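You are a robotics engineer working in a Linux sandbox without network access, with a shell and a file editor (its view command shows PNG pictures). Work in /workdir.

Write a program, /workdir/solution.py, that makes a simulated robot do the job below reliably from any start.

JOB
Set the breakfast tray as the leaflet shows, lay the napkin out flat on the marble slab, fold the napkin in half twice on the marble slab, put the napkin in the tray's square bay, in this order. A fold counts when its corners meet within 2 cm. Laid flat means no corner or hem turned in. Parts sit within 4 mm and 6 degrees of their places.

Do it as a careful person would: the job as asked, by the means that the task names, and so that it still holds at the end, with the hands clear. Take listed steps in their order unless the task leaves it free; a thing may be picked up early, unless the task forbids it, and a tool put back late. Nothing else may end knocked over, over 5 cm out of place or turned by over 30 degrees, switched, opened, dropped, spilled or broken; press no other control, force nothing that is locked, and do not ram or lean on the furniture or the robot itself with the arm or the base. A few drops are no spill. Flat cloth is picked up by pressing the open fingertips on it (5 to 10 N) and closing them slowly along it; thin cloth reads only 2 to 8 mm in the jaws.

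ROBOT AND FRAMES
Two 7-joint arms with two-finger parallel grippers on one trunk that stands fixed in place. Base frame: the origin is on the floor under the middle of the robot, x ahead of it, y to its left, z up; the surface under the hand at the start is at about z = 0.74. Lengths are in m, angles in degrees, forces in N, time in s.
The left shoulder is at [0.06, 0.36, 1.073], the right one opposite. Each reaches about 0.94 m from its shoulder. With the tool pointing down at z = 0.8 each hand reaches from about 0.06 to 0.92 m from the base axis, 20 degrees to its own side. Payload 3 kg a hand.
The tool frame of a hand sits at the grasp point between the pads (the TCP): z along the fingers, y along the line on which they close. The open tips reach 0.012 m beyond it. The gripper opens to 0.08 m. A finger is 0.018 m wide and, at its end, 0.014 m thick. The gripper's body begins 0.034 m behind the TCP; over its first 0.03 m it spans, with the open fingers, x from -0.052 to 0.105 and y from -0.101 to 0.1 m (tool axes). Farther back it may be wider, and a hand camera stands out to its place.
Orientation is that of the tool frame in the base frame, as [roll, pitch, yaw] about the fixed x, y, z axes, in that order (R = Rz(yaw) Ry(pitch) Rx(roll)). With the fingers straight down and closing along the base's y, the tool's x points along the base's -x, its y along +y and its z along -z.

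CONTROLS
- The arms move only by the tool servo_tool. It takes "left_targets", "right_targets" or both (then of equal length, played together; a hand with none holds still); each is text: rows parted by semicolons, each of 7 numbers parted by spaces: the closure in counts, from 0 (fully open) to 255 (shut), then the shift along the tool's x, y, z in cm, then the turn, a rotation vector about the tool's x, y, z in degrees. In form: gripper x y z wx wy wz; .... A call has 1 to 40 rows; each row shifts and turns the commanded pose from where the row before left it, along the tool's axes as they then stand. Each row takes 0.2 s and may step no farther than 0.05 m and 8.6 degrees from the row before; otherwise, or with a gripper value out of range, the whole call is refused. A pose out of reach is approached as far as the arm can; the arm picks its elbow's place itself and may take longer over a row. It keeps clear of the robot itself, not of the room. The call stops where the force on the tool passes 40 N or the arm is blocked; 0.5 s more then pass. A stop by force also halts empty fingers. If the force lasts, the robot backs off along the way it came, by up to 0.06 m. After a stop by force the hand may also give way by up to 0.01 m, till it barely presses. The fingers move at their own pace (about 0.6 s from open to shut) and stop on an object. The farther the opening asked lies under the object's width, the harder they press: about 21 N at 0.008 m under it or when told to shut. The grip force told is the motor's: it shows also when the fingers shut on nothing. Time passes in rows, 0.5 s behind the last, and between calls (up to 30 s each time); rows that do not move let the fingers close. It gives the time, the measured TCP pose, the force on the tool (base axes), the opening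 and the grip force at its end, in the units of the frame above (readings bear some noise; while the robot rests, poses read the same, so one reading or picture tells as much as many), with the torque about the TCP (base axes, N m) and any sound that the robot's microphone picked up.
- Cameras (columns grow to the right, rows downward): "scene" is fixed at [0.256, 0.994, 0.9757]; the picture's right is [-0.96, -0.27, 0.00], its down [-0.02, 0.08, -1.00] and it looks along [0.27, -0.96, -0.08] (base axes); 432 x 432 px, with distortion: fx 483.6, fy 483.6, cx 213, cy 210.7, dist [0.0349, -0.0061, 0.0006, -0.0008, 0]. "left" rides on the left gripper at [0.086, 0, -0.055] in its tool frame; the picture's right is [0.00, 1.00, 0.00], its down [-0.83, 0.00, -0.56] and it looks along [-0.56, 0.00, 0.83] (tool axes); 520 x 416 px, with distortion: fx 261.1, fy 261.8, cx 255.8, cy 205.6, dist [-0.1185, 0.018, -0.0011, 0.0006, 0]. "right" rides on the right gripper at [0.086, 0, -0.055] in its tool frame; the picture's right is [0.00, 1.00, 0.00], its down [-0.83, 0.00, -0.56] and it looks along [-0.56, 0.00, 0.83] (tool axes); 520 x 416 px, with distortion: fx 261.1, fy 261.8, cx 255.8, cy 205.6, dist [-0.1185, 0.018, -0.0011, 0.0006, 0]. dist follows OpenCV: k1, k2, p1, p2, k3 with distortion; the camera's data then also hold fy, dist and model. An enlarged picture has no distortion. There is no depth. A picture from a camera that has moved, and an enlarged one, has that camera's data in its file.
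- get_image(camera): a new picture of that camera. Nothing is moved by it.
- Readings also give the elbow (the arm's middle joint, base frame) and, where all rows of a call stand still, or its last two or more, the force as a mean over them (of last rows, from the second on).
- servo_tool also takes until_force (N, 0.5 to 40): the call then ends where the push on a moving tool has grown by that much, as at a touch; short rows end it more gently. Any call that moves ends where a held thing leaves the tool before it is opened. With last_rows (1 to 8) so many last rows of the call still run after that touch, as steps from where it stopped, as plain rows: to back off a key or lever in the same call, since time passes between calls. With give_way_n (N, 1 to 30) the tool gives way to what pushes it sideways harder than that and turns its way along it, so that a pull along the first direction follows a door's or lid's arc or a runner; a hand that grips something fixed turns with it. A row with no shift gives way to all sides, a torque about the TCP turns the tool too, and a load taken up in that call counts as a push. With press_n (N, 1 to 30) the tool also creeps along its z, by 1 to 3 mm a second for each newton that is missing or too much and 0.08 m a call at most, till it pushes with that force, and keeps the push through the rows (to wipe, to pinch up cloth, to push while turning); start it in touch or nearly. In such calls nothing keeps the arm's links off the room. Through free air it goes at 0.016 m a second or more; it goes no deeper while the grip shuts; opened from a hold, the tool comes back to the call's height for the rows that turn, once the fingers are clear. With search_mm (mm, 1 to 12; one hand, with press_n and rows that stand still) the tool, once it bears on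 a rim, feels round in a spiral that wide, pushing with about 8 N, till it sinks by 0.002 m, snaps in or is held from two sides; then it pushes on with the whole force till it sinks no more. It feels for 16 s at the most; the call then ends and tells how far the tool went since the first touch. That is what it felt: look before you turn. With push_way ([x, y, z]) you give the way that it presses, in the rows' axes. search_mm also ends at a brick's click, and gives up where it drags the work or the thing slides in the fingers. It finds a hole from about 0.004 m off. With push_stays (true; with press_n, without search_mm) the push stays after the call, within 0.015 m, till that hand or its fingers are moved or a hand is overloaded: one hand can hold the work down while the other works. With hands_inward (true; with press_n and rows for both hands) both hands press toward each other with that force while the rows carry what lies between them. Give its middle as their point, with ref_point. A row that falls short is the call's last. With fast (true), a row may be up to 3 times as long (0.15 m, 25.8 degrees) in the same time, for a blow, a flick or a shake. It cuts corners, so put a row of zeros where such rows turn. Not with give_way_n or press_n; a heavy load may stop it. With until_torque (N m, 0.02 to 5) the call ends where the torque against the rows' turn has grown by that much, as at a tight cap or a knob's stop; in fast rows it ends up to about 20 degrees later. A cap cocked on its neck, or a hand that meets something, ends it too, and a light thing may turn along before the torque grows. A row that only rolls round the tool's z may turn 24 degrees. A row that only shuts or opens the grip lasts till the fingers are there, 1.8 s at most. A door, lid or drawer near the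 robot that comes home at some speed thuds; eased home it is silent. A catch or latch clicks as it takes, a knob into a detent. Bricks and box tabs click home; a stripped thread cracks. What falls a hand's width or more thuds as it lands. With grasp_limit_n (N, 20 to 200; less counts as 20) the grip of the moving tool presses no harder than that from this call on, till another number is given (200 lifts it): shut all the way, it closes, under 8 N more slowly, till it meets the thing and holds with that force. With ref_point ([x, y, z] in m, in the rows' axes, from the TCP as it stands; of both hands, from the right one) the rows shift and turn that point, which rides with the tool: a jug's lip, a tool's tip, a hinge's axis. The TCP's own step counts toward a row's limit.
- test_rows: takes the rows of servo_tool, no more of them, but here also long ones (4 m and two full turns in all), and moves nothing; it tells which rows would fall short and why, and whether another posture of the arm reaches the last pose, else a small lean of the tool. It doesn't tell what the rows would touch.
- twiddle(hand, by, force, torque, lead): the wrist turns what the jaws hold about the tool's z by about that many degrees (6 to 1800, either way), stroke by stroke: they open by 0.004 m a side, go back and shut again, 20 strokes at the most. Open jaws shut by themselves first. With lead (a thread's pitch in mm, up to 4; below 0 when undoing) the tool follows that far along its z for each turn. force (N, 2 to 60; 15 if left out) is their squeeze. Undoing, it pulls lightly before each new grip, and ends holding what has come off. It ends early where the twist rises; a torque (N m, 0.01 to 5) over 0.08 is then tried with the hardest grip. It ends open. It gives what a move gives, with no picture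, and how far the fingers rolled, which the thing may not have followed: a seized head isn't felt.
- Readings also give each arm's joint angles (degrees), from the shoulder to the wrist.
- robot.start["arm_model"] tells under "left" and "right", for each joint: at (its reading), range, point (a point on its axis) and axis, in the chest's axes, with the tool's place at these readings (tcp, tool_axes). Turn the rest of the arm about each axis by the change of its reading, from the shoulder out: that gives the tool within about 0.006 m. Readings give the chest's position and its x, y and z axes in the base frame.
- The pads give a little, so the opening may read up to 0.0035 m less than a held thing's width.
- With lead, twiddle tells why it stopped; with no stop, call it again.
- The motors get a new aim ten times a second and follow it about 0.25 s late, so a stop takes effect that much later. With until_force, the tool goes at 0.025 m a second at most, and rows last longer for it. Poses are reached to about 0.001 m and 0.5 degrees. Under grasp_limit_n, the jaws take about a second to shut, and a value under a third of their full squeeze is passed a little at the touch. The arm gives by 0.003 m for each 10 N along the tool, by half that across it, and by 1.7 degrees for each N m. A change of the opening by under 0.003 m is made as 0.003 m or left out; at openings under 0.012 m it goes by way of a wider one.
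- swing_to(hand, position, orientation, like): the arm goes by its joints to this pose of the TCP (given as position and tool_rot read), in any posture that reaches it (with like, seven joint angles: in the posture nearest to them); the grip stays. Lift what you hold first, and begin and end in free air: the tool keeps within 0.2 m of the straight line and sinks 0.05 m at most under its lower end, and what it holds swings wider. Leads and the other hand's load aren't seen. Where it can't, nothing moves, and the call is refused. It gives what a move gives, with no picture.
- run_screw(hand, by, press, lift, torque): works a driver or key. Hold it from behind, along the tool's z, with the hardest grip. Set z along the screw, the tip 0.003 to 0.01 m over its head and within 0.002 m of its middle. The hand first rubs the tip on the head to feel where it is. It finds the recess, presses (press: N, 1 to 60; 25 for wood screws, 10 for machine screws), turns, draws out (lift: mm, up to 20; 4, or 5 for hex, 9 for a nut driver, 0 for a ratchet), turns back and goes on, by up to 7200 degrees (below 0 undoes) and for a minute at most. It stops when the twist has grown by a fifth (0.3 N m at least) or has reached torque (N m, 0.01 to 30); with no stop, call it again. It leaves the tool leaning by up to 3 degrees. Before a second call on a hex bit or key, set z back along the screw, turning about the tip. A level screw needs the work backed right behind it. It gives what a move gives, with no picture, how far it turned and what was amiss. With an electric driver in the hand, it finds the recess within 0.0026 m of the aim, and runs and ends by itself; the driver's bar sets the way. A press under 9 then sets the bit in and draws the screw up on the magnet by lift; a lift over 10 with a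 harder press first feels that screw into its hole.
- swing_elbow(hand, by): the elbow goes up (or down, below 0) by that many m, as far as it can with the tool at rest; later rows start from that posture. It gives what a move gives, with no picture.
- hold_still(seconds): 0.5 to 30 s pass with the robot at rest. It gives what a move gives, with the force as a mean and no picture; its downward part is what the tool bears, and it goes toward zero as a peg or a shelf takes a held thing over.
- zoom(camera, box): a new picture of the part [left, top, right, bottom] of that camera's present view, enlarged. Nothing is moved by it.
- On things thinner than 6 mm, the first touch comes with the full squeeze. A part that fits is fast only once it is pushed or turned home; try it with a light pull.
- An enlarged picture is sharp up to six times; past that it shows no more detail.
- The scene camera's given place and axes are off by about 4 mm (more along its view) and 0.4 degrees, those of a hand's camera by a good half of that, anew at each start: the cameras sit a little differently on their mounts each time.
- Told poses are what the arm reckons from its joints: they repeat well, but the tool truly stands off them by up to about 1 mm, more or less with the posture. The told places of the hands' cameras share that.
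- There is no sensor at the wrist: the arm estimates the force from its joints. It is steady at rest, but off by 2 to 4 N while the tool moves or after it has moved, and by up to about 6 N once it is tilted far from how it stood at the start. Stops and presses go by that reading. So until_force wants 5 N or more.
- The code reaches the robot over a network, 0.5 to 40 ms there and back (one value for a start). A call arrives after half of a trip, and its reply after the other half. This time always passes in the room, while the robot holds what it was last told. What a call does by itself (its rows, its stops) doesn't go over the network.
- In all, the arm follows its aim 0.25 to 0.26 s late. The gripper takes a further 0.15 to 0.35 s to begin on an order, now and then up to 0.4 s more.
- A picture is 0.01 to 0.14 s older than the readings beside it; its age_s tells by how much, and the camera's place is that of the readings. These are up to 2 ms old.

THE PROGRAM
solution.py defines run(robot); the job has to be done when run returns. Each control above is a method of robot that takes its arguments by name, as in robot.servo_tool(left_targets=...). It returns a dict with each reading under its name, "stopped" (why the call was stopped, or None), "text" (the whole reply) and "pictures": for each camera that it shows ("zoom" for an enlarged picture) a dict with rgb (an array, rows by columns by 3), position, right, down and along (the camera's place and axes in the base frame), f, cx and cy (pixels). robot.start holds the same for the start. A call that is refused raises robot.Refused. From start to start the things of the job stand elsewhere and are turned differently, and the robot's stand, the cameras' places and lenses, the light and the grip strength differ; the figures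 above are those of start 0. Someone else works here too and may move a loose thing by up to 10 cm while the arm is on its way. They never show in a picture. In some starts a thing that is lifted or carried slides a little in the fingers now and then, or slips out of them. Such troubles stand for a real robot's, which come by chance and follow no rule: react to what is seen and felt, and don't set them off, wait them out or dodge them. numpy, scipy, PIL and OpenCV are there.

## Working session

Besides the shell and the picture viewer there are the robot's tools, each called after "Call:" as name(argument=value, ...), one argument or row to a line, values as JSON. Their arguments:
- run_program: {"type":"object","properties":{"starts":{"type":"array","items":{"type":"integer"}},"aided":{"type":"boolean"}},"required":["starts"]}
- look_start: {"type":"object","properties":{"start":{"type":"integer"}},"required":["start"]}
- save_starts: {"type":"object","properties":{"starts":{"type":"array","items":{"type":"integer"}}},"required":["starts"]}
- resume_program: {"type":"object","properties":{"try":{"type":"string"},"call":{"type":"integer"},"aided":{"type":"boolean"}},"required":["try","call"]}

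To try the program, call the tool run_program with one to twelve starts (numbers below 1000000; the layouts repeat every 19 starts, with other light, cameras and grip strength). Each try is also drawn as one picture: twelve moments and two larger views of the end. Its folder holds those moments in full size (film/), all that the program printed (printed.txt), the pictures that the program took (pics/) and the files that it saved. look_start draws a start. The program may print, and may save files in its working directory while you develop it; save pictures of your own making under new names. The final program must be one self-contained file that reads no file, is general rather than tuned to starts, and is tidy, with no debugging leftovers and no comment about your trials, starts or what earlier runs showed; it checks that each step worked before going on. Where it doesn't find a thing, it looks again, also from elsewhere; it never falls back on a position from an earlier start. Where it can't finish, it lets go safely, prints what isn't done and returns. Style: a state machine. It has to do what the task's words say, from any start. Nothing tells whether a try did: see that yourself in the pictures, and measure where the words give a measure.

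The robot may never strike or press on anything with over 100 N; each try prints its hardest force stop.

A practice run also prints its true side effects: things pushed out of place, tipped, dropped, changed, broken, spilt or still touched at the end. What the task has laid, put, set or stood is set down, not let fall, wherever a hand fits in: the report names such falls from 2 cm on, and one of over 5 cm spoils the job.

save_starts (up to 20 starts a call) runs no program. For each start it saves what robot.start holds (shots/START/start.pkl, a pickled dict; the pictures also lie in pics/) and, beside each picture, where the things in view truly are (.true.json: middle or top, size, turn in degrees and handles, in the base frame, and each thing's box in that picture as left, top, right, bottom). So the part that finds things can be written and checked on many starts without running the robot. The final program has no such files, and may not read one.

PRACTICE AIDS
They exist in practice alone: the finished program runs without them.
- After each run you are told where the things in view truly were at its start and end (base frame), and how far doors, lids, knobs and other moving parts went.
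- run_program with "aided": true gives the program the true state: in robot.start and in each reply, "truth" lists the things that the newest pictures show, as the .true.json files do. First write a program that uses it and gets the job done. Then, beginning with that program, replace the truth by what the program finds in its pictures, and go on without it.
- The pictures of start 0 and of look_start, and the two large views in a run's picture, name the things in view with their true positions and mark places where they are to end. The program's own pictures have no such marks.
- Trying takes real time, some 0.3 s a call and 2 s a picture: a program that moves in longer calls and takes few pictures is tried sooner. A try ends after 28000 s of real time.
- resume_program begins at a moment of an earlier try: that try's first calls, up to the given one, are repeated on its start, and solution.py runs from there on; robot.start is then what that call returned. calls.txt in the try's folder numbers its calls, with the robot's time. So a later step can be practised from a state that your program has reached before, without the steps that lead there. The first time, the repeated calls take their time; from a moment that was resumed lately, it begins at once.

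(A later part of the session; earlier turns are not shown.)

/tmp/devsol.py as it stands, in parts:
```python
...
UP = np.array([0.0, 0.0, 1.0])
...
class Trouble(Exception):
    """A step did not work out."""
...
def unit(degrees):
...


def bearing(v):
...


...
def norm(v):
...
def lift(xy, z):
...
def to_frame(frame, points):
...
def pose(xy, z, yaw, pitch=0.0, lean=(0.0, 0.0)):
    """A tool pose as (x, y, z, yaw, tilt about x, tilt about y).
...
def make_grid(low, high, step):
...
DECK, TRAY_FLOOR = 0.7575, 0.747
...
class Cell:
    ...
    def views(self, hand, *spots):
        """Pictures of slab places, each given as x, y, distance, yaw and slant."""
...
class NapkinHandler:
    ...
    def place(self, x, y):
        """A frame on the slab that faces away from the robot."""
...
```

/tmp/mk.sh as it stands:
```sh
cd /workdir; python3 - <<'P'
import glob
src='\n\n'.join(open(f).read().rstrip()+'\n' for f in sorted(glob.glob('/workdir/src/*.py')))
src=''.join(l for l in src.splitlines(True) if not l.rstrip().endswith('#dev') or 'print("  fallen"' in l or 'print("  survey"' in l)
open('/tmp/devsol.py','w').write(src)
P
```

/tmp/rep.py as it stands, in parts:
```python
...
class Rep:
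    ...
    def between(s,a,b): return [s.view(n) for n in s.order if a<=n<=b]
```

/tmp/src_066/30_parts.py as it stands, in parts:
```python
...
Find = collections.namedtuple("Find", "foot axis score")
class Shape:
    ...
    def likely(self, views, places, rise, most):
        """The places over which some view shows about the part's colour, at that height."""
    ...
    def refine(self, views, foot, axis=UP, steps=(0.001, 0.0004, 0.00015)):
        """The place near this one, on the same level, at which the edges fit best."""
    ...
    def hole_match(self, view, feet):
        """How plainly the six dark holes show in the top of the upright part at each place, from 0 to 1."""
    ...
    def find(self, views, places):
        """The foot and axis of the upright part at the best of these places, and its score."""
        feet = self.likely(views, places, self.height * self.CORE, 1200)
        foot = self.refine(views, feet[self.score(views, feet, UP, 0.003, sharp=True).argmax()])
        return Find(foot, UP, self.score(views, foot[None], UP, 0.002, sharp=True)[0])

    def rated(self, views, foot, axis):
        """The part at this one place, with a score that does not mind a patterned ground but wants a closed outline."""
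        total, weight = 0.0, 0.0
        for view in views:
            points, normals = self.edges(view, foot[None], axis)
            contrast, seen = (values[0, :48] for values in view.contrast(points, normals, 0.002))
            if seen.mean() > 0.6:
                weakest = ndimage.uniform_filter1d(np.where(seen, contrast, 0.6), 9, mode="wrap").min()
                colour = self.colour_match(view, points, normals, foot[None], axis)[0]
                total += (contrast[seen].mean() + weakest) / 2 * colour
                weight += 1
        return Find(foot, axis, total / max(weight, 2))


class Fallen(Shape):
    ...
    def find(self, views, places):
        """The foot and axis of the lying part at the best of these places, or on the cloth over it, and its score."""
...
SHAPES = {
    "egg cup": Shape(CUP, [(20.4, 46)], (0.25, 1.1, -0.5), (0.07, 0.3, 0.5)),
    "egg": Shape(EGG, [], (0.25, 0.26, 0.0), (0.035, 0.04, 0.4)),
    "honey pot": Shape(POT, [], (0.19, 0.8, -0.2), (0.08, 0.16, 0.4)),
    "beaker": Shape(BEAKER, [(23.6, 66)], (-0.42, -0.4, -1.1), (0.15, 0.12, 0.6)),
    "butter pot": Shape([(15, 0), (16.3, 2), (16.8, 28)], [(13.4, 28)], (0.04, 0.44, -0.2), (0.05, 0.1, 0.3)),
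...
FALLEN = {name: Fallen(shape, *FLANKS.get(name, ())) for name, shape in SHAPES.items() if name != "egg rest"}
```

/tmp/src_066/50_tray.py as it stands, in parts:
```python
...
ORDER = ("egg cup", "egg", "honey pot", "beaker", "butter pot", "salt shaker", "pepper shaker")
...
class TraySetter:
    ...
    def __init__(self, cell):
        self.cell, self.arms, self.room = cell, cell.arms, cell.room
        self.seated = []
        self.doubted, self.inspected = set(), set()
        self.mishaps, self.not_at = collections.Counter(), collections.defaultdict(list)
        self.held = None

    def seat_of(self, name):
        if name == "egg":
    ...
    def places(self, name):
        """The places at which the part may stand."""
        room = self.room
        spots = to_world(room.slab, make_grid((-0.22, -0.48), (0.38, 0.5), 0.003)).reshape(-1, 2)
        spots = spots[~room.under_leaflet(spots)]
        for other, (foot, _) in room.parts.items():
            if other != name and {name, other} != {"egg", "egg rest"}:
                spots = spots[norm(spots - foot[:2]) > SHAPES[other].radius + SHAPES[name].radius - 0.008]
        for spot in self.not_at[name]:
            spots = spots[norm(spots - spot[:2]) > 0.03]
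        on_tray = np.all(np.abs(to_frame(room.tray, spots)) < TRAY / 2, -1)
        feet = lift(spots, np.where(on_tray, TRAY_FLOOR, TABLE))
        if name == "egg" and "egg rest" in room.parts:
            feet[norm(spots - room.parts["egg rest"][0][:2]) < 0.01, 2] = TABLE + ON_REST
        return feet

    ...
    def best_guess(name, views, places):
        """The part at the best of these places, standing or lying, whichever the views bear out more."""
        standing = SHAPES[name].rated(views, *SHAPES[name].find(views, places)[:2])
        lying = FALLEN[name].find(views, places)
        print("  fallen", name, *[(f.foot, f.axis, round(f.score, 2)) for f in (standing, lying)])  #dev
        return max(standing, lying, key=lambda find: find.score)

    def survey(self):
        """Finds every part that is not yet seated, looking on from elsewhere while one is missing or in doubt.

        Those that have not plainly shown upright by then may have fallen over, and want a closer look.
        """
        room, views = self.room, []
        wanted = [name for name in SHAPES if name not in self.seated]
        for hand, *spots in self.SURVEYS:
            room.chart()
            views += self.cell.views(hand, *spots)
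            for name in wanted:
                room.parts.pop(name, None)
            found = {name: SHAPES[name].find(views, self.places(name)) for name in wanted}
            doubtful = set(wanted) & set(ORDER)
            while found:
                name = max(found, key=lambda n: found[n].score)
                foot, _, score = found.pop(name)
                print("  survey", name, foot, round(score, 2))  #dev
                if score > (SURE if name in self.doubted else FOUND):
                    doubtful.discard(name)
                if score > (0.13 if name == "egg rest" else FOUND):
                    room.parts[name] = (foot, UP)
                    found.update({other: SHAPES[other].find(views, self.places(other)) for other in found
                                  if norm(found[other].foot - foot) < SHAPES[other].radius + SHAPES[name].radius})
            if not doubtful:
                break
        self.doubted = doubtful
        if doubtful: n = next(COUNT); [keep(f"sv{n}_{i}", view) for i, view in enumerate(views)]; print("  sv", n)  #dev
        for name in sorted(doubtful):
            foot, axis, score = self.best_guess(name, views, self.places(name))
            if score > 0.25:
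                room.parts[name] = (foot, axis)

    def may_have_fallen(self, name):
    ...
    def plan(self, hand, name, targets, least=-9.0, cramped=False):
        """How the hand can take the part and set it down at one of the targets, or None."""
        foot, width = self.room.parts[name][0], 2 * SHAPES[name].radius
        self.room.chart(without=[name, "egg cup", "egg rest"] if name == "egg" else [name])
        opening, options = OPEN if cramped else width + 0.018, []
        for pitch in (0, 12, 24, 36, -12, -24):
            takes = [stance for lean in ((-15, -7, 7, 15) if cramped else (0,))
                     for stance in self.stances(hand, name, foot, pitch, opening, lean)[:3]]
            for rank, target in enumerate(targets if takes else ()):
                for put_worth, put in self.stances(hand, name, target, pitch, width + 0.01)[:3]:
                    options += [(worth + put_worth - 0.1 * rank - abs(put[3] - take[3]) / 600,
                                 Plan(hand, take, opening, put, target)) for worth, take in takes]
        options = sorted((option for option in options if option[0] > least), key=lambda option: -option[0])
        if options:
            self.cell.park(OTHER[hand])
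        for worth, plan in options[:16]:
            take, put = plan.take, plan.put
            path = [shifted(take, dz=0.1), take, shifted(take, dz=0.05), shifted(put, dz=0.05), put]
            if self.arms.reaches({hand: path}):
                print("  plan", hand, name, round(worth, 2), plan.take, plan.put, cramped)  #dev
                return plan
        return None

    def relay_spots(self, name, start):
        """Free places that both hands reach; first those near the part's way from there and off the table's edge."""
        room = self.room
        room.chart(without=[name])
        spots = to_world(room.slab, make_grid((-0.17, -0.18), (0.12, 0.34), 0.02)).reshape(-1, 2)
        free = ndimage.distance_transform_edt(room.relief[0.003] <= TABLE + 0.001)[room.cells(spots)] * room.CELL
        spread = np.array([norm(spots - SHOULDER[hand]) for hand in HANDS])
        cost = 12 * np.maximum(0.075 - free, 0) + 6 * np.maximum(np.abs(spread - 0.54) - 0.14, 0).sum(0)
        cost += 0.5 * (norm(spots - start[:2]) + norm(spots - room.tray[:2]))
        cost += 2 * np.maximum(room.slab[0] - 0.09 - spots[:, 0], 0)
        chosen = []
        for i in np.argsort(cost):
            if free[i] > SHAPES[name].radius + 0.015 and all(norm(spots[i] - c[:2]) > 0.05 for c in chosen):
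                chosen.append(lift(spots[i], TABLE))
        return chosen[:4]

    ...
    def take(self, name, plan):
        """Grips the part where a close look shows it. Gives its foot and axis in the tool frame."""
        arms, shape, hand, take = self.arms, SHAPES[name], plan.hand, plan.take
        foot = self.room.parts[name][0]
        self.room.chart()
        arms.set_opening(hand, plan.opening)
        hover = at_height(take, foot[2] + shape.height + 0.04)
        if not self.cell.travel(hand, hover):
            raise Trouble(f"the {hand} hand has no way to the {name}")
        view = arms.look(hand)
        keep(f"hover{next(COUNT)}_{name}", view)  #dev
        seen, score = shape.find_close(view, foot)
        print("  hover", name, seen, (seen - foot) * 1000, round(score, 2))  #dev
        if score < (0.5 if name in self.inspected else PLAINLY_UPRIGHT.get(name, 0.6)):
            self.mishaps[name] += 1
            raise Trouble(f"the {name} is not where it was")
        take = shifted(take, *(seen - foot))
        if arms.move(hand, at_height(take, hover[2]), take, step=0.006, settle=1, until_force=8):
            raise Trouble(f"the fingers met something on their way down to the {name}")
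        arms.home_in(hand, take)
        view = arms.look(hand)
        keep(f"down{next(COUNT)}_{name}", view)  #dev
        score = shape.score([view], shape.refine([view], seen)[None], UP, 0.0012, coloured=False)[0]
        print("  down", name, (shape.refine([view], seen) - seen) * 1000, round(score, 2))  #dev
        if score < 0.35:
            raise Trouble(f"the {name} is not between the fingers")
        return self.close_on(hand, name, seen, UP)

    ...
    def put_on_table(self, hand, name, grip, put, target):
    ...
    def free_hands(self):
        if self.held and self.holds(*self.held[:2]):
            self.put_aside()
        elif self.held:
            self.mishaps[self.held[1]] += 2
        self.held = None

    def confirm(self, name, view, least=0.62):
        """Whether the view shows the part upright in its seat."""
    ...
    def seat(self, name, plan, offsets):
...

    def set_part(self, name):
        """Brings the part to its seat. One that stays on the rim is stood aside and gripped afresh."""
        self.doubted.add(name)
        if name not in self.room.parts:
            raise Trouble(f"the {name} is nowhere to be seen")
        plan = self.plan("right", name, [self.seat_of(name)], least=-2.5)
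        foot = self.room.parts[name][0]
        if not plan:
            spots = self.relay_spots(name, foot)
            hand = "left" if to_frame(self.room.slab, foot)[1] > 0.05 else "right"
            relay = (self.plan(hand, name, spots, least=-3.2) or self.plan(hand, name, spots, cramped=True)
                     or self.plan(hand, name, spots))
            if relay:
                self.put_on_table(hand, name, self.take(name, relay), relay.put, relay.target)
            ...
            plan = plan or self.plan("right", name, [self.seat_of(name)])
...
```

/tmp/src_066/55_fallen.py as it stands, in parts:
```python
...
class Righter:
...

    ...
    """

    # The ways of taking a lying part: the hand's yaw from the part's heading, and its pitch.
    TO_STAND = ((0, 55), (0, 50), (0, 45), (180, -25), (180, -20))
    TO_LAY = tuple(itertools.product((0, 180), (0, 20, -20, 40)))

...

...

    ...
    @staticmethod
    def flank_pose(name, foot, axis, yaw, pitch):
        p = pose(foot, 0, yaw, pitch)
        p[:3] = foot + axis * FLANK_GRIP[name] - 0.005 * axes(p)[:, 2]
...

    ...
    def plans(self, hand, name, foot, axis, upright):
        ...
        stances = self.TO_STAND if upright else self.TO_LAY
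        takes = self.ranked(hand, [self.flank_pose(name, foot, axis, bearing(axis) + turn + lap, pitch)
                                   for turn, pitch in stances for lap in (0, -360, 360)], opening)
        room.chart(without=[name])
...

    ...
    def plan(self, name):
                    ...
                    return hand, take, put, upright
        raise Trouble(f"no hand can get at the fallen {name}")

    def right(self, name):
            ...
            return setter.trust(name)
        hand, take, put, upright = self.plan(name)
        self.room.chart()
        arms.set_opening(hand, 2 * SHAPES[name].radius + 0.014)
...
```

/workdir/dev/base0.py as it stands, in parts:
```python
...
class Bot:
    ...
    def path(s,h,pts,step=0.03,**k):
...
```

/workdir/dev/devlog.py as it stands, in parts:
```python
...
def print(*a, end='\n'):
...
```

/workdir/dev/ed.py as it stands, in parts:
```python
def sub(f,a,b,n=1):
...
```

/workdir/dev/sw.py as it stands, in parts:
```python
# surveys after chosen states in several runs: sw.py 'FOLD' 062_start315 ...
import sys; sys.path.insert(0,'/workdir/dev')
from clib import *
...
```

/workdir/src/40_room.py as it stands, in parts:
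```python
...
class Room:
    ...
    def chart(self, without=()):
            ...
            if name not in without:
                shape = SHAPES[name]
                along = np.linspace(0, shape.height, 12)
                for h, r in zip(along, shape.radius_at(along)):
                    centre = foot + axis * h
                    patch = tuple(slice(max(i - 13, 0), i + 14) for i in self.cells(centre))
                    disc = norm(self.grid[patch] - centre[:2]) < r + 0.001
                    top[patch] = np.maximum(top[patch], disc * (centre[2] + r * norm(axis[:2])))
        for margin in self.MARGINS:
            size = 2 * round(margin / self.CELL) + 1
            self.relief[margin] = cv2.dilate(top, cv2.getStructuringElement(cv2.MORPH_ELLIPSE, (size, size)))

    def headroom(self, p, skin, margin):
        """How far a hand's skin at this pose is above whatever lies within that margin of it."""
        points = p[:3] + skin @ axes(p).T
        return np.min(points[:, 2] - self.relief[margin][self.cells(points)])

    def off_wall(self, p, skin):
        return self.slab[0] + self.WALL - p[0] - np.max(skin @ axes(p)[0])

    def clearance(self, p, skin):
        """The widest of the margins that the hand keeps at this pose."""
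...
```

View /tmp/a.png

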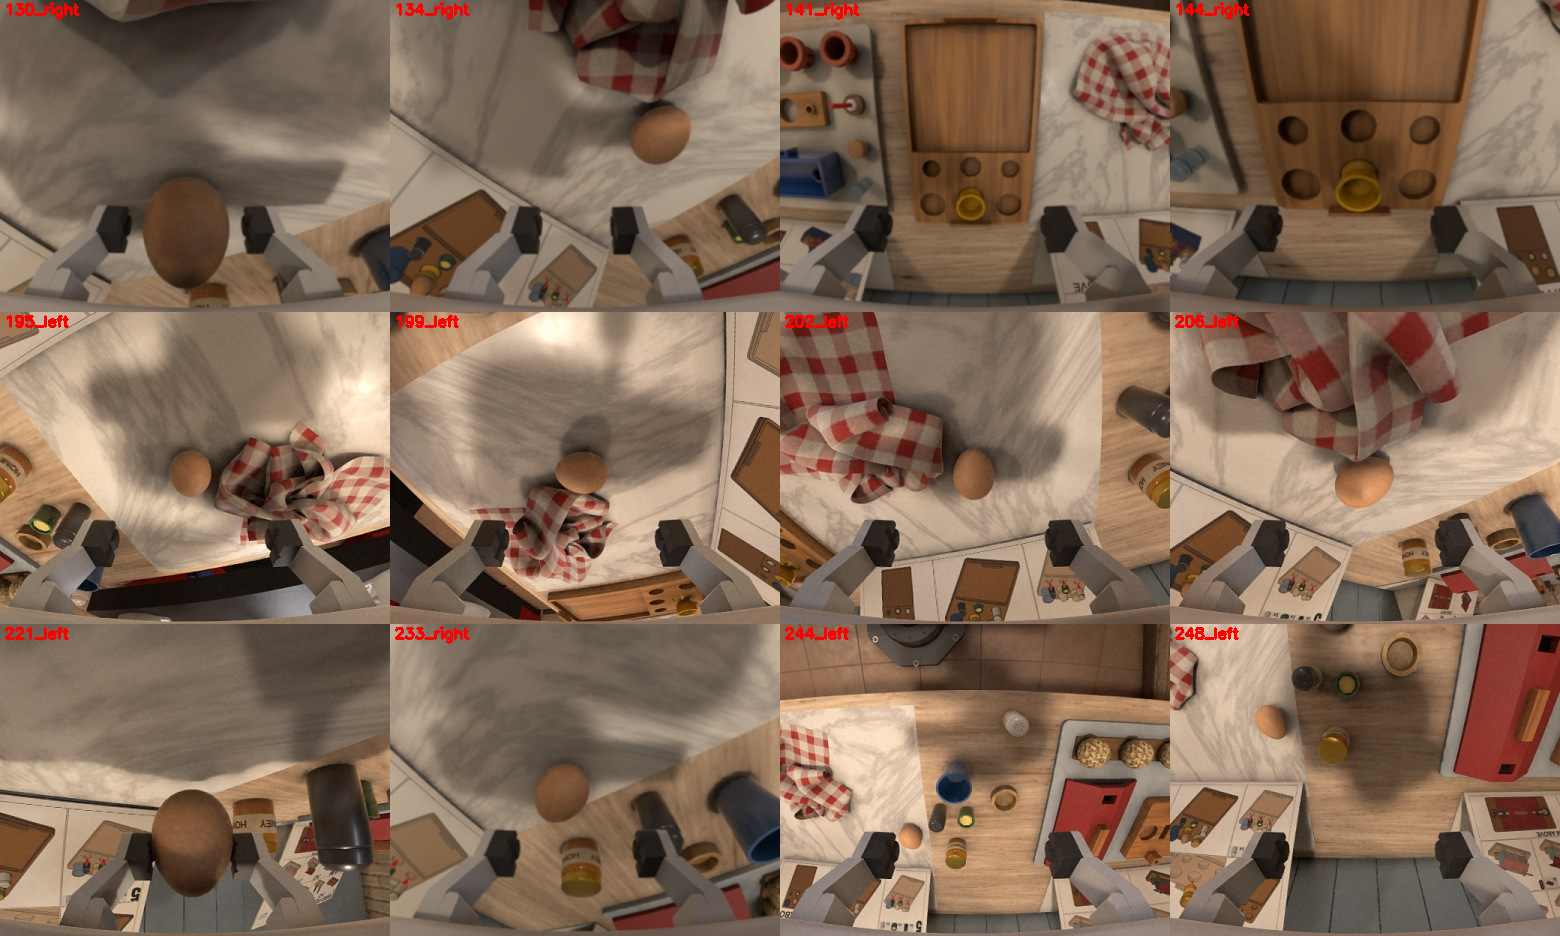

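```bash
cd /workdir; cat > /tmp/e1.py <<'E'
import sys; sys.path.insert(0,'/workdir/dev')
from ed import sub
sub('30_parts.py','''        feet = self.likely(views, places, self.height * self.CORE, 1200)
        foot = self.refine(views, feet[self.score(views, feet, UP, 0.003, sharp=True).argmax()])
        return Find(foot, UP, self.score(views, foot[None], UP, 0.002, sharp=True)[0])
''','''        feet = self.likely(views, places, self.height * self.CORE, 1200)
        scores, finds = self.score(views, feet, UP, 0.003, sharp=True), []
        while not finds or (len(finds) < 4 and scores.max() > 0 and finds[0].score < 0.3):
            foot = self.refine(views, feet[scores.argmax()])
            scores[norm(feet - feet[scores.argmax()]) < 0.015] = 0
            finds.append(Find(foot, UP, self.score(views, foot[None], UP, 0.002, sharp=True)[0]))
        return max(finds, key=lambda find: find.score)

    def by_holes(self, views, foot):
        """The upright part within 6 mm of this place, with a score that wants its holes to show in two views."""
        feet = foot + lift(make_grid((-0.006, -0.006), (0.006, 0.006), 0.0008), 0.0)
        matches = np.zeros((len(views) + 2, *feet.shape[:2]))
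        for match, view in zip(matches, views):
            match[:] = ndimage.maximum_filter(self.hole_match(view, feet.reshape(-1, 3)).reshape(match.shape), 3)
        second = np.sort(matches, 0)[-2].ravel()
        return Find(feet.reshape(-1, 3)[second.argmax()], UP, second.max() * (second.max() > 0.75))
''')
sub('50_tray.py','''        self.held = None

    def seat_of''','''        self.held, self.last_at = None, {}

    def seat_of''')
sub('50_tray.py','''make_grid((-0.22, -0.48), (0.38, 0.5), 0.003)''','''make_grid((-0.22, -0.48), (0.38, 0.455), 0.003)''')
sub('50_tray.py','''        standing = SHAPES[name].rated(views, *SHAPES[name].find(views, places)[:2])
        lying = FALLEN[name].find(views, places)
        print("  fallen", name, *[(f.foot, f.axis, round(f.score, 2)) for f in (standing, lying)])  #dev
        return max(standing, lying, key=lambda find: find.score)
''','''        shape = SHAPES[name]
        standing = shape.rated(views, *shape.find(views, places)[:2])
        finds = [standing, FALLEN[name].find(views, places)]
        if shape.holes:
            finds.append(shape.by_holes(views, standing.foot))
        print("  fallen", name, *[(f.foot, f.axis, round(f.score, 2)) for f in finds])  #dev
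        return max(finds, key=lambda find: find.score)

    def searches(self, name):
        """The places at which to look for the part: round where it last was, then the tray, then all."""
        places = self.places(name)
        if name not in self.last_at:
            return [places]
        off = norm(places[:, :2] - self.last_at[name][:2])
        groups = (places[off < 0.02], places[off < 0.12], places[places[:, 2] == TRAY_FLOOR], places)
        return [group for group in groups if len(group)]

    def find_standing(self, name, views):
        return max((SHAPES[name].find(views, places) for places in self.searches(name)), key=lambda find: find.score)
''')
sub('50_tray.py','''            found = {name: SHAPES[name].find(views, self.places(name)) for name in wanted}''','''            found = {name: self.find_standing(name, views) for name in wanted}''')
sub('50_tray.py','''found.update({other: SHAPES[other].find(views, self.places(other)) for other in found''','''found.update({other: self.find_standing(other, views) for other in found''')
sub('50_tray.py','''        wanted = [name for name in SHAPES if name not in self.seated]
''','''        wanted = [name for name in SHAPES if name not in self.seated]
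        self.last_at.update({name: room.parts[name][0] for name in self.doubted if name in room.parts})
''')
sub('50_tray.py','''            foot, axis, score = self.best_guess(name, views, self.places(name))
            if score > 0.25:
                room.parts[name] = (foot, axis)
''','''            guesses = [self.best_guess(name, views, places) for places in self.searches(name)]
            nearness = np.linspace(0.15, 0, len(guesses))
            foot, axis, score = guesses[np.argmax(nearness + [guess.score for guess in guesses])]
            if score > 0.25:
                room.parts[name] = (foot, axis)
''')
sub('50_tray.py','''        elif self.held:
            self.mishaps[self.held[1]] += 2
''','''        elif self.held:
            hand, name, _ = self.held
            self.mishaps[name] += 2
            self.last_at[name] = self.arms.aim[hand][:3]
''')
sub('50_tray.py','''    def set_part(self, name):''','''    def relay(self, name, spots):
        """Stands the part on one of these free places. False where no hand can do that."""
        hand = "left" if to_frame(self.room.slab, self.room.parts[name][0])[1] > 0.05 else "right"
        plan = (self.plan(hand, name, spots, least=-3.2) or self.plan(hand, name, spots, cramped=True)
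                or self.plan(hand, name, spots))
        if plan:
            self.put_on_table(hand, name, self.take(name, plan), plan.put, plan.target)
        return bool(plan)

    def set_part(self, name):''')
sub('50_tray.py','''        foot = self.room.parts[name][0]
        if not plan:
            spots = self.relay_spots(name, foot)
            hand = "left" if to_frame(self.room.slab, foot)[1] > 0.05 else "right"
            relay = (self.plan(hand, name, spots, least=-3.2) or self.plan(hand, name, spots, cramped=True)
                     or self.plan(hand, name, spots))
            if relay:
                self.put_on_table(hand, name, self.take(name, relay), relay.put, relay.target)
''','''        if not plan:
            self.relay(name, self.relay_spots(name, self.room.parts[name][0]))
''')
sub('50_tray.py','''    def relay_spots(self, name, start):
        """Free places that both hands reach; first those near the part's way from there and off the table's edge."""''','''    def relay_spots(self, name, start, shunned=()):
        """Free places that both hands reach; first those near the part's way from there and off the table's edge."""''')
sub('50_tray.py','''        chosen = []
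        for i in np.argsort(cost):
            if free[i] > SHAPES[name].radius + 0.015 and''','''        for place in shunned:
            cost += 20 * np.maximum(0.16 - norm(spots - place[:2]), 0)
        chosen = []
        for i in np.argsort(cost):
            if free[i] > SHAPES[name].radius + 0.015 and''')
sub('55_fallen.py','''    # The ways of taking a lying part: the hand's yaw from the part's heading, and its pitch.
    TO_STAND = ((0, 55), (0, 50), (0, 45), (180, -25), (180, -20))
    TO_LAY = tuple(itertools.product((0, 180), (0, 20, -20, 40)))''','''    # The ways of taking a lying part: the hand's yaw from the part's heading, its pitch and its lean to the side.
    TO_STAND = ((0, 55, 0), (0, 50, 0), (0, 45, 0), (180, -25, 0), (180, -20, 0))
    TO_LAY = (*itertools.product((0, 180), (0, 20, -20, 40), [0]), *itertools.product((0, 180), [0], (-10, 10)))''')
sub('55_fallen.py','''    def flank_pose(name, foot, axis, yaw, pitch):
        p = pose(foot, 0, yaw, pitch)''','''    def flank_pose(name, foot, axis, yaw, pitch, lean=0):
        p = pose(foot, 0, yaw, pitch, lean * unit(yaw + 90))''')
sub('55_fallen.py','''bearing(axis) + turn + lap, pitch)
                                   for turn, pitch in stances''','''bearing(axis) + turn + lap, *tilt)
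                                   for turn, *tilt in stances''')
sub('55_fallen.py','''        raise Trouble(f"no hand can get at the fallen {name}")
''','''        return None

    def make_room(self, name):
        """Stands aside the loose part that is nearest to the fallen one."""
        setter, parts = self.setter, self.room.parts
        foot = parts[name][0]
        gaps = {other: norm(parts[other][0] - foot) for other in ORDER
                if other in parts and other not in (name, *setter.seated) and not setter.may_have_fallen(other)}
        for other in sorted(gaps, key=gaps.get):
            if gaps[other] < 0.14 and setter.relay(other, setter.relay_spots(other, parts[other][0], [foot])):
                return
        setter.not_at[name].append(foot + parts[name][1] * SHAPES[name].height / 2)
        raise Trouble(f"no hand can get at the fallen {name}")
''')
sub('55_fallen.py','''        hand, take, put, upright = self.plan(name)
''','''        plan = self.plan(name)
        if not plan:
            return self.make_room(name)
        hand, take, put, upright = plan
''')
E
python3 /tmp/e1.py; sh /tmp/mk.sh; cd /tmp; cat > t3.py <<'E'
from rep import *
import time
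run,true,sv,cl=[('066_start414',(.519,-.125,.74),((297,304),(307,317),(324,330)),(330,330)),('066_start421',(.578,-.318,TRAY_FLOOR),((385,391),(394,405),(411,417)),(373,380))][int(sys.argv[1])]
r=Rep(run); r.seat(5); name='salt shaker'; s=r.setter; true=np.array(true)
for last in (true+[.002,.002,0],true+[.06,.03,0],None):
    it=iter(sv); r.cell.views=lambda *a:r.between(*next(it)); s.doubted={name}; r.room.parts.pop(name,None); s.last_at={} if last is None else {name:last}
    t=time.time(); s.survey(); print('=>',r.room.parts.get(name),s.doubted,time.time()-t)
pl=s.places(name); pl=pl[np.argsort(norm(pl[:,:2]-true[:2]))[:600]]
print(s.best_guess(name,r.between(*cl)+r.between(327,327),pl))
E
(python3 t3.py 0 > o0.txt 2>&1 &) ; python3 t3.py 1 > o1.txt 2>&1; python3 t2.py | tail -5 | cut -c1-400; grep -v "survey [pe]" o0.txt o1.txt | cut -c1-330
```

```text
[0.575 0.116 0.759] [0.872 0.49  0.004] 0.7866724826403931
True left 0 []
True right 0 []
False left 0 []
False right 6 [(array([ 0.604,  0.131,  0.764, 29.364,  8.715,  4.904]), array([  0.375,   0.08 ,   0.766, 144.401,  -0.14 ,  -0.196])), (array([ 0.604,  0.131,  0.764, 29.364,  8.715,  4.904]), array([  0.415,   0.08 ,   0.766, 141.103,  -0.151,  -0.187])), (array([ 0.604,  0.131,  0.764, 29.364,  8.715,  4.904]), array([  0.375,   0.12 ,   0.766, 146.725,  -0.132,  -0.201]))]
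o1.txt:  survey salt shaker [0.422 0.204 0.74 ] 0.09
o1.txt:  survey salt shaker [ 0.577 -0.321  0.747] 0.19
o1.txt:  survey salt shaker [ 0.579 -0.316  0.747] 0.43
o1.txt:=> (array([ 0.579, -0.316,  0.747]), array([0., 0., 1.])) set() 5.128355026245117
o1.txt:  survey salt shaker [0.422 0.204 0.74 ] 0.09
o1.txt:  survey salt shaker [ 0.581 -0.33   0.747] 0.16
o1.txt:  survey salt shaker [ 0.579 -0.316  0.747] 0.43
o1.txt:=> (array([ 0.579, -0.316,  0.747]), array([0., 0., 1.])) set() 5.168294906616211
o1.txt:  survey salt shaker [0.422 0.204 0.74 ] 0.09
o1.txt:  survey salt shaker [ 0.405 -0.172  0.74 ] 0.14
o1.txt:  survey salt shaker [ 0.759 -0.013  0.74 ] 0.06
o1.txt:  fallen salt shaker (array([ 0.759, -0.013,  0.74 ]), array([0., 0., 1.]), np.float64(0.15)) (array([0.756, 0.151, 0.755]), array([0.306, 0.952, 0.027]), np.float64(0.34)) (array([ 0.753, -0.019,  0.74 ]), array([0., 0., 1.]), np.float64(0.0))
o1.txt:=> (array([0.756, 0.151, 0.755]), array([0.306, 0.952, 0.027])) {'salt shaker'} 14.23602032661438
o1.txt:  fallen salt shaker (array([ 0.579, -0.316,  0.747]), array([0., 0., 1.]), np.float64(0.64)) (array([ 0.588, -0.326,  0.775]), array([-0.69 ,  0.724, -0.002]), np.float64(0.23)) (array([ 0.578, -0.317,  0.747]), array([0., 0., 1.]), np.float64(0.99))
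o1.txt:Find(foot=array([ 0.578, -0.317,  0.747]), axis=array([0., 0., 1.]), score=np.float64(0.9869362115859985))
```

```bash
cd /tmp; cat /workdir/runs/066_start418/printed.txt; timeout 100 python3 g12.py 066_start418 066_start417; sed -n 1,330p /workdir/src/70_napkin.py
```

```text
Trouble while seating a part: the egg cup is not where it was.
Trouble while laying the napkin flat: the left hand cannot get at the napkin.
Trouble while laying the napkin flat: the napkin slipped.
Gave up laying the napkin flat. Not done: lay the napkin flat and fold it once, fold it a second time, put it in the bay.
418 flat | flat | 557 k1 s=7 [330 161] | 578 k1 s=7 [330 162] | 659 k2 s=inf [167 166] | flat | flat | flat | flat | flat | flat | 1177 k1 s=16 [330 164] | flat | flat | flat | 1376 k1 s=10 [332 164] | 1396 k1 s=9 [332 165]
417 flat | flat | flat | flat | 590 k1 s=5 [334 158] | 610 k1 s=5 [334 158] | 662 k2 s=13 [168 166] | 676 k2 s=10 [169 166] | 706 k3 s=14 [174 165]
# ---------------------------------------------------------------- handling the napkin

TOUCH = TABLE + TIP
HOVER = TABLE + 0.09
JAWS = 0.04
SLIDING = {"step": 0.008, "turn": 4, "press_n": 4, "settle": 1}
PINCH_WAYS = ((0.01, 0.01, 45), (0.012, 0.007, 0), (0.007, 0.012, 90))
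TABLE_EDGE = -0.225
OVERHANG = 0.017
SCOOP_LEAN, CARRY_LEAN = -30, -10
NEAR_HANGS = ((-0.28, 12), (-0.26, 12), (-0.24, 0))
READY_X, READY_Z = 0.39, 0.13
WELL_OUT, FULLY_OUT = 0.8, 0.875
TWO_LAYERS = 0.00205
LAYER_SHIFT, OVERSIZE = {1: 0.0125, 2: 0.0185}, {1: 0.0135, 2: 0.0085}
FOLDED_SIZE = NAPKIN * np.array([[1, 1], [1, 0.5], [0.5, 0.5]])


def pinch_pose(frame, way, yaw, pitch=0.0, lean=(0.0, 0.0)):
    """The pose, near that yaw, that closes on a corner. The way gives the place from its tip and the inward line."""
    return pose(to_world(frame, way[:2]), TOUCH, yaw + wrap(frame[2] + way[2] + 90 - yaw, 180), pitch, lean)


def adjacent(a, b):
    return sum(a.kind) % 2 != sum(b.kind) % 2


def hanging_yaw(hand, pair):
    """The yaw at which to take that hand's corner, so that the jaws come square to the hem once it hangs."""
    frame = pair[hand].frame
    x, y = to_frame(frame, pair[OTHER[hand]].frame[:2])
    hem, turn = (frame[2], 45) if x > y else (frame[2] + 90, -45)
    return -90 * SIDE[hand] - turn - wrap(-90 * SIDE[hand] - hem)


def side_by_side(frame, z, half, lean=0.0):
    """The poses of both hands on either side of a frame, closing along it and leaning ahead.

    Close hands lean apart. A hand far out leans inward, so that its wrist stays bent.
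    """
    poses = {}
    for hand, s in SIDE.items():
        place = to_world(frame, (0, s * half))
        outward = 6 if 0 < half < 0.1 else -120 * max(s * place[1] - 0.13, 0)
        toward = lean * unit(frame[2]) + outward * unit(frame[2] + 90 * s)
        poses[hand] = pose(place, TABLE + z, frame[2] - 90 * s, 0, toward)
    return poses


def ahead(frame, distance):
    return np.append(to_world(frame, (distance, 0)), frame[2])


def paths(*stages):
    return {hand: [stage[hand] for stage in stages] for hand in stages[0]}


class NapkinHandler:
    """Spreads, folds and stows the napkin.

    A pinch off the flat leaves a crease, so it is used only to open the heap. For all else an end is slid out
    over the table's edge, where a finger gets under it.
    """

    # The ways of getting under an end: the hands' lean, and how deep and how far out their lower fingers dip.
    SCOOPS = ((SCOOP_LEAN, 0.031, 0.028), (SCOOP_LEAN, 0.028, 0.019), (-25, 0.027, 0.019), (-25, 0.022, 0.019),
              (-20, 0.021, 0.019))
    # The stages of a fold: how far the hands are short of the far end, how high, and how they lean.
    FOLD_OVER = ((0.14, 0.135, CARRY_LEAN), (0.085, 0.085, CARRY_LEAN))
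    FOLD_DOWN = ((0.043, 0.05, 10), (0.015, 0.025, 20))
    FOLD_AGAIN = ((0.1, 0.08, CARRY_LEAN), (0.085, 0.125, CARRY_LEAN))
    # The stages of the way into the bay, as places from its middle: up to the rim, over it, and down.
    INTO_BAY = (((0.01, 0.2, 0.05), (0.003, 0.14, 0.075)), ((0, 0.04, 0.075),), ((0, -0.01, 0.055), (0, -0.05, 0.042)))

    def __init__(self, cell):
        self.cell, self.arms, self.room = cell, cell.arms, cell.room
        self.view = self.sheet = self.end = None
        self.heading = self.expected_y = 0.0
        self.folds = None
        self.kinds = {}
        self.missed = []
        self.regripping = False

    @property
    def line(self):
        """How far left of the slab's middle the napkin is worked on, so that both arms are at ease."""
        return np.clip(-self.room.slab[1], 0.015, 0.045)

    @property
    def top(self):
        return CLOTH + 0.003 * (self.folds or 0)

    @property
    def brink(self):
        """Where an end has to lie for the fingers to get under it. Of two loose layers, the lower may be shorter."""
        return TABLE_EDGE - OVERHANG - (0.006 if self.regripping else 0.002) * (self.folds == 1)

    def place(self, x, y):
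        """A frame on the slab that faces away from the robot."""
        return np.append(self.room.on_slab(x, y), self.room.slab[2])

    # looking

    def overview(self, hand, x=0.0, y=0.0):
        """An enlarged picture of the slab, or of a place beside it, from above."""
        room = self.room
        self.arms.set_opening(hand, OPEN)
        for attempt, (distance, slant) in enumerate(((0.47, 24), (0.47, 24), (0.47, 31), (0.44, 38))):
            if attempt == 1:
                self.cell.park(hand)
            if self.cell.travel(hand, viewpoint(room.on_slab(x + 0.09, y), distance, 0, slant)):
                if self.arms.twist(hand) > 45:
                    self.arms.swing(hand, self.arms.aim[hand])
                return self.arms.zoom(hand, lift(to_world(room.slab, rectangle((x - 0.03, y), (0.44, 0.54))), TABLE))
        raise Trouble("there is no view of the slab")

    def ground(self):
        """The part of the table on which the napkin may lie."""
        grid = make_grid((TABLE_EDGE + 0.003, -0.5), (self.leaflet_foot() + 0.03, 0.34), 0.0015)
        return to_world(self.room.slab, grid)

    def survey(self):
        """Finds the napkin as it lies now, following it where it runs out of the picture."""
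        room, y, elsewhere = self.room, self.expected_y, [0.0, -0.27, 0.25]
        for _ in range(6):
            hand = "left" if y > 0.05 and room.on_slab(0, y)[1] > 0.1 else "right"
            self.cell.park(OTHER[hand])
            self.view = self.overview(hand, y=y)
            self.sheet = find_sheet(self.view, self.ground(), self.heading)
            note(self.view, (), "survey")  #dev
            print("  sheet", self.sheet and (to_frame(room.slab, self.sheet.frame), self.sheet.size, round(self.sheet.fill, 3)))  #dev
            if self.sheet:
                across = to_frame(room.slab, self.sheet.points)[:, 1]
                if np.abs(across - y).max() < 0.26:
                    self.heading = self.sheet.frame[2]
                    return
                y = (across.min() + across.max()) / 2
            else:
                elsewhere = [other for other in elsewhere if other != y]
                if not elsewhere:
                    break
                y = elsewhere[0]
        raise Trouble("the napkin is nowhere to be seen")

    def leaflet_foot(self):
        """How far ahead of the slab's middle the leaflet begins."""
        room = self.room
        return min(to_frame(room.slab, to_world(room.leaflet, [[0, -0.17], [0, 0.17]]))[:, 0])

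    def spread_end(self):
        """How far ahead of the slab's middle the hem is drawn by which the napkin is laid flat."""
        return min(0.12, self.leaflet_foot() - 0.035)

    def far_limit(self):
        """How far ahead of the slab's middle the leaning hands can lay an end down."""
        return min(0.045, self.leaflet_foot() - 0.122)

    def open_corner(self, far, hand):
        """That corner of the napkin's rectangle, told by its checks, and scored also by how much of its tip shows."""
        guess = sheet_corner(self.sheet, far, hand)
        fits = [fit_corner(self.view, guess._replace(kind=kind), 0.014, 8) for kind in KINDS]
        corner = max(fits, key=lambda fit: fit.score)
        return corner._replace(score=min(corner.score, 1 - tip_cut(self.view, corner) / 0.093))

    def on_slab(self):
        return np.all(np.abs(to_frame(self.room.slab, self.sheet.points)) < SLAB / 2 + 0.008)

    def reaches_edge(self):
        return to_frame(self.room.slab, self.sheet.points)[:, 0].min() < TABLE_EDGE + 0.006

    def has_size(self, folds):
        """Whether the napkin is a smooth rectangle, as large as that many folds leave it."""
        excess = self.sheet.size - FOLDED_SIZE[folds]
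        return self.sheet.fill > 0.86 and np.all((excess > -0.016) & (excess < 0.026))

    def is_narrow(self):
        """Whether the napkin lies open but for a strip along one of its sides."""
        length, width = self.sheet.size
        return self.sheet.fill > 0.86 and length > NAPKIN - 0.004 and 0.25 < width < NAPKIN - 0.003

    def lies_flat(self, least):
        """Whether the napkin shows its whole square, with all four corners turned out. Notes which is which."""
        if not self.has_size(0):
            return False
        corners = {(far, hand): self.open_corner(far, hand) for far in (False, True) for hand in HANDS}
        print("  flat", *["%d%d %.2f %s" % (*c.kind, c.score, c.frame) for c in corners.values()])  #dev
        self.kinds = {hand: corners[False, hand].kind for hand in HANDS}
        return min(corner.score for corner in corners.values()) > least

    def top_corners(self):
        """About where the last fold has laid the corners of the top layer, by the hand that is nearer to each."""
        if self.folds == 1:
            sheet = Sheet(self.sheet.frame + [0, 0, 90], self.sheet.size[::-1])
            return {hand: sheet_corner(sheet, True, hand)._replace(kind=self.kinds[hand][::-1]) for hand in HANDS}
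        along_hem, along_side = self.kinds["left"]
        return {"left": sheet_corner(self.sheet, True, "left")._replace(kind=(along_hem, 1 - along_side))}

    def corners_meet(self, slack=0.0):
        """Whether the corners that the last fold laid on top have come to lie on those below."""
        tops = self.top_corners().values()
        print("  tips", [round(fit_corner(self.view, top, 0.014, 8).score, 2) for top in tops])  #dev
        if self.folds == 1 and min(fit_corner(self.view, top, 0.014, 8).score for top in tops) < 0.55:
            return False
        shift = max(layer_shift(self.view, top) for top in tops)
        print("  meet", np.round(shift * 1000), np.round(self.sheet.size * 1000))  #dev
        excess = self.sheet.size - 1.025 * FOLDED_SIZE[self.folds]
        return shift < LAYER_SHIFT[self.folds] + slack and excess.max() < OVERSIZE[self.folds] + slack

    def find_hem(self):
        """Notes a hem that lies straight and faces the robot, with both corners out. False where there is none."""
        if self.sheet.size.min() < 0.19:
            return False
        corners = find_corners(self.view, self.sheet.points.min(0) - 0.02, self.sheet.points.max(0) + 0.02)
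        for left, right in itertools.permutations([corner for corner in corners if corner.score > 0.85], 2):
            across = (left.frame - right.frame)[:2]
            askew = wrap(bearing(across) - 90 - np.array([left.frame[2] + 90, right.frame[2], self.room.slab[2]]))
            if adjacent(left, right) and abs(norm(across) - NAPKIN) < 0.012 and np.all(np.abs(askew) < (10, 10, 35)):
                self.end = end_between(self.view, left.frame[:2], right.frame[:2], self.top)
                return True
        return False

    def note_near_end(self):
        """Notes the end of the flat or folded napkin that is to be lifted next."""
        if self.folds == 0:
            corners = [self.open_corner(False, hand) for hand in HANDS]
        else:
            corners = [fit_corner(self.view, sheet_corner(self.sheet, False, hand), 0.009, 5) for hand in HANDS]
        note(self.view, corners, "end")  #dev
        places = to_frame(self.sheet.frame, [corner.frame[:2] for corner in corners])
        if self.folds == 1:
            places[:, 0] = 0.002 - NAPKIN / 2
        self.end = end_between(self.view, *to_world(self.sheet.frame, places), self.top)

    def follows_end(self):
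        """Finds the noted end again. The length of cloth behind it tells that no check was taken for the next one."""
        self.end = self.end and follow_end(self.view, self.end, self.top)
        if self.end and self.folds is not None:
            length = to_frame(self.end.frame, self.sheet.points)[:, 0].max()
            if abs(length - 1.01 * FOLDED_SIZE[self.folds][0]) > CHECK / 2:
                self.end = None
        return self.end is not None

    def end_places(self, *insets):
        """Where the noted end lies in the slab's frame, that far in from its left and its right side."""
        return {hand: to_frame(self.room.slab, to_world(self.end.frame, (0, SIDE[hand] * (self.end.width / 2 - inset))))
                for hand, inset in zip(HANDS, insets or (0, 0))}

    def excess_overhang(self):
        """How much farther than the fingers need the two corners of the noted end stick out over the table's edge."""
        print("  end", *self.end_places().values())  #dev
        return np.array([self.brink - place[0] for place in self.end_places().values()])

    def overhangs(self, slack):
        return np.all(np.abs(self.excess_overhang() - 0.001) < 0.0048 + slack)

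    def near_bay(self):
        return norm(to_frame(self.room.tray, self.sheet.frame[:2]) - BAY) < 0.08

    def in_bay(self):
        reach = np.abs(to_frame(self.room.tray, self.sheet.points) - BAY).max(-1)
        print("  bay", to_frame(self.room.tray, self.sheet.frame[:2]) - BAY, np.percentile(reach, [99, 99.8, 100]))  #dev
        return np.percentile(reach, 99.8) < BAY_SIDE / 2

    # the fingers

    def stances(self, hand, corner, yaw):
        """The ways, pitches and poses in which the hand has room to pinch there, with both fingers on the table."""
        for way, turn, pitch in itertools.product(PINCH_WAYS, (0, -180, 180), (0, -15, 15)):
            p = pinch_pose(corner.frame, way, yaw + turn, pitch)
            nearest = to_frame(self.room.slab, p[:2])[0] - JAWS / 2 * abs(unit(p[3])[1])
            if (nearest > TABLE_EDGE + 0.003 and wrist_allows(hand, p) and arm_strain(hand, p) < 1
                    and self.room.clearance(shifted(p, dz=0.01), hand_points(JAWS)) > 0.005):
                yield way, pitch, p

    def hover(self, hand, corner, yaw):
        """Takes the hand over the cloth in the first way that has room. Gives that way and the hand's pitch."""
        self.arms.set_opening(hand, JAWS)
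        for way, pitch, p in self.stances(hand, corner, yaw):
            if self.cell.travel(hand, at_height(p, HOVER)) and self.arms.reaches({hand: [p]}):
                return way, pitch
        raise Trouble(f"the {hand} hand cannot get at the napkin")

    def touch(self, hand, p):
        """Lowers the fingertips until they bear on the cloth."""
        if self.arms.move(hand, shifted(p, dz=0.03), settle=2):
            raise Trouble("something is in the way of the fingers")
        self.arms.move(hand, shifted(p, dz=-0.008), step=0.004, until_force=5)

    def pinch(self, hand, p):
        """Presses the open fingertips on the cloth, closes them along it and lifts it a little."""
        arms = self.arms
        self.touch(hand, p)
        arms.grip([hand], JAWS, JAWS, 0.014, 0, 0, 0, press_n=7)
        arms.aim[hand] = arms.measured(hand)
        print("  PINCH", hand, p, arms.aim[hand][2], arms.opening(hand))  #dev
        arms.move(hand, shifted(p, dz=0.025), step=0.01, settle=1)
        print("    width", arms.opening(hand))  #dev
        return self.holds(hand)

    def holds(self, hand):
        return self.arms.closure[hand] == counts(0) and self.arms.opening(hand) > 0.0001

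    def half_span(self):
        return norm((self.arms.aim["left"] - self.arms.aim["right"])[:2]) / 2

    def rise(self, hand):
        """Opens the fingers and takes them off the cloth."""
        arms = self.arms
        arms.set_opening(hand, JAWS)
        arms.move(hand, arms.aim[hand], at_height(arms.aim[hand], max(arms.aim[hand][2], HOVER)), settle=2)

    def release(self, hand):
        self.arms.grip([hand], JAWS, JAWS)
        self.rise(hand)
        with self.cell.keeping_off(OTHER[hand]):
            self.cell.park(hand)

    def carry(self, waypoints, **options):
        stopped = self.arms.move_both(waypoints, **options)
        print("  carry", *[(self.arms.measured(h)[:4], self.arms.opening(h)) for h in waypoints], stopped or "")  #dev
        if stopped or not all(self.holds(hand) for hand in waypoints):
            raise Trouble(f"the napkin was not carried ({stopped or 'it slipped'})")

    def let_go(self, strokes, opening=0.03):
        """Opens the fingers and strokes the cloth that they held flat, each hand by its own shift."""
        arms = self.arms
        for hand in strokes:
            arms.set_opening(hand, opening)
        arms.move_both({hand: [arms.aim[hand]] for hand in strokes}, settle=3)
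        ends = {hand: shifted(arms.aim[hand], *stroke) for hand, stroke in strokes.items()}
```

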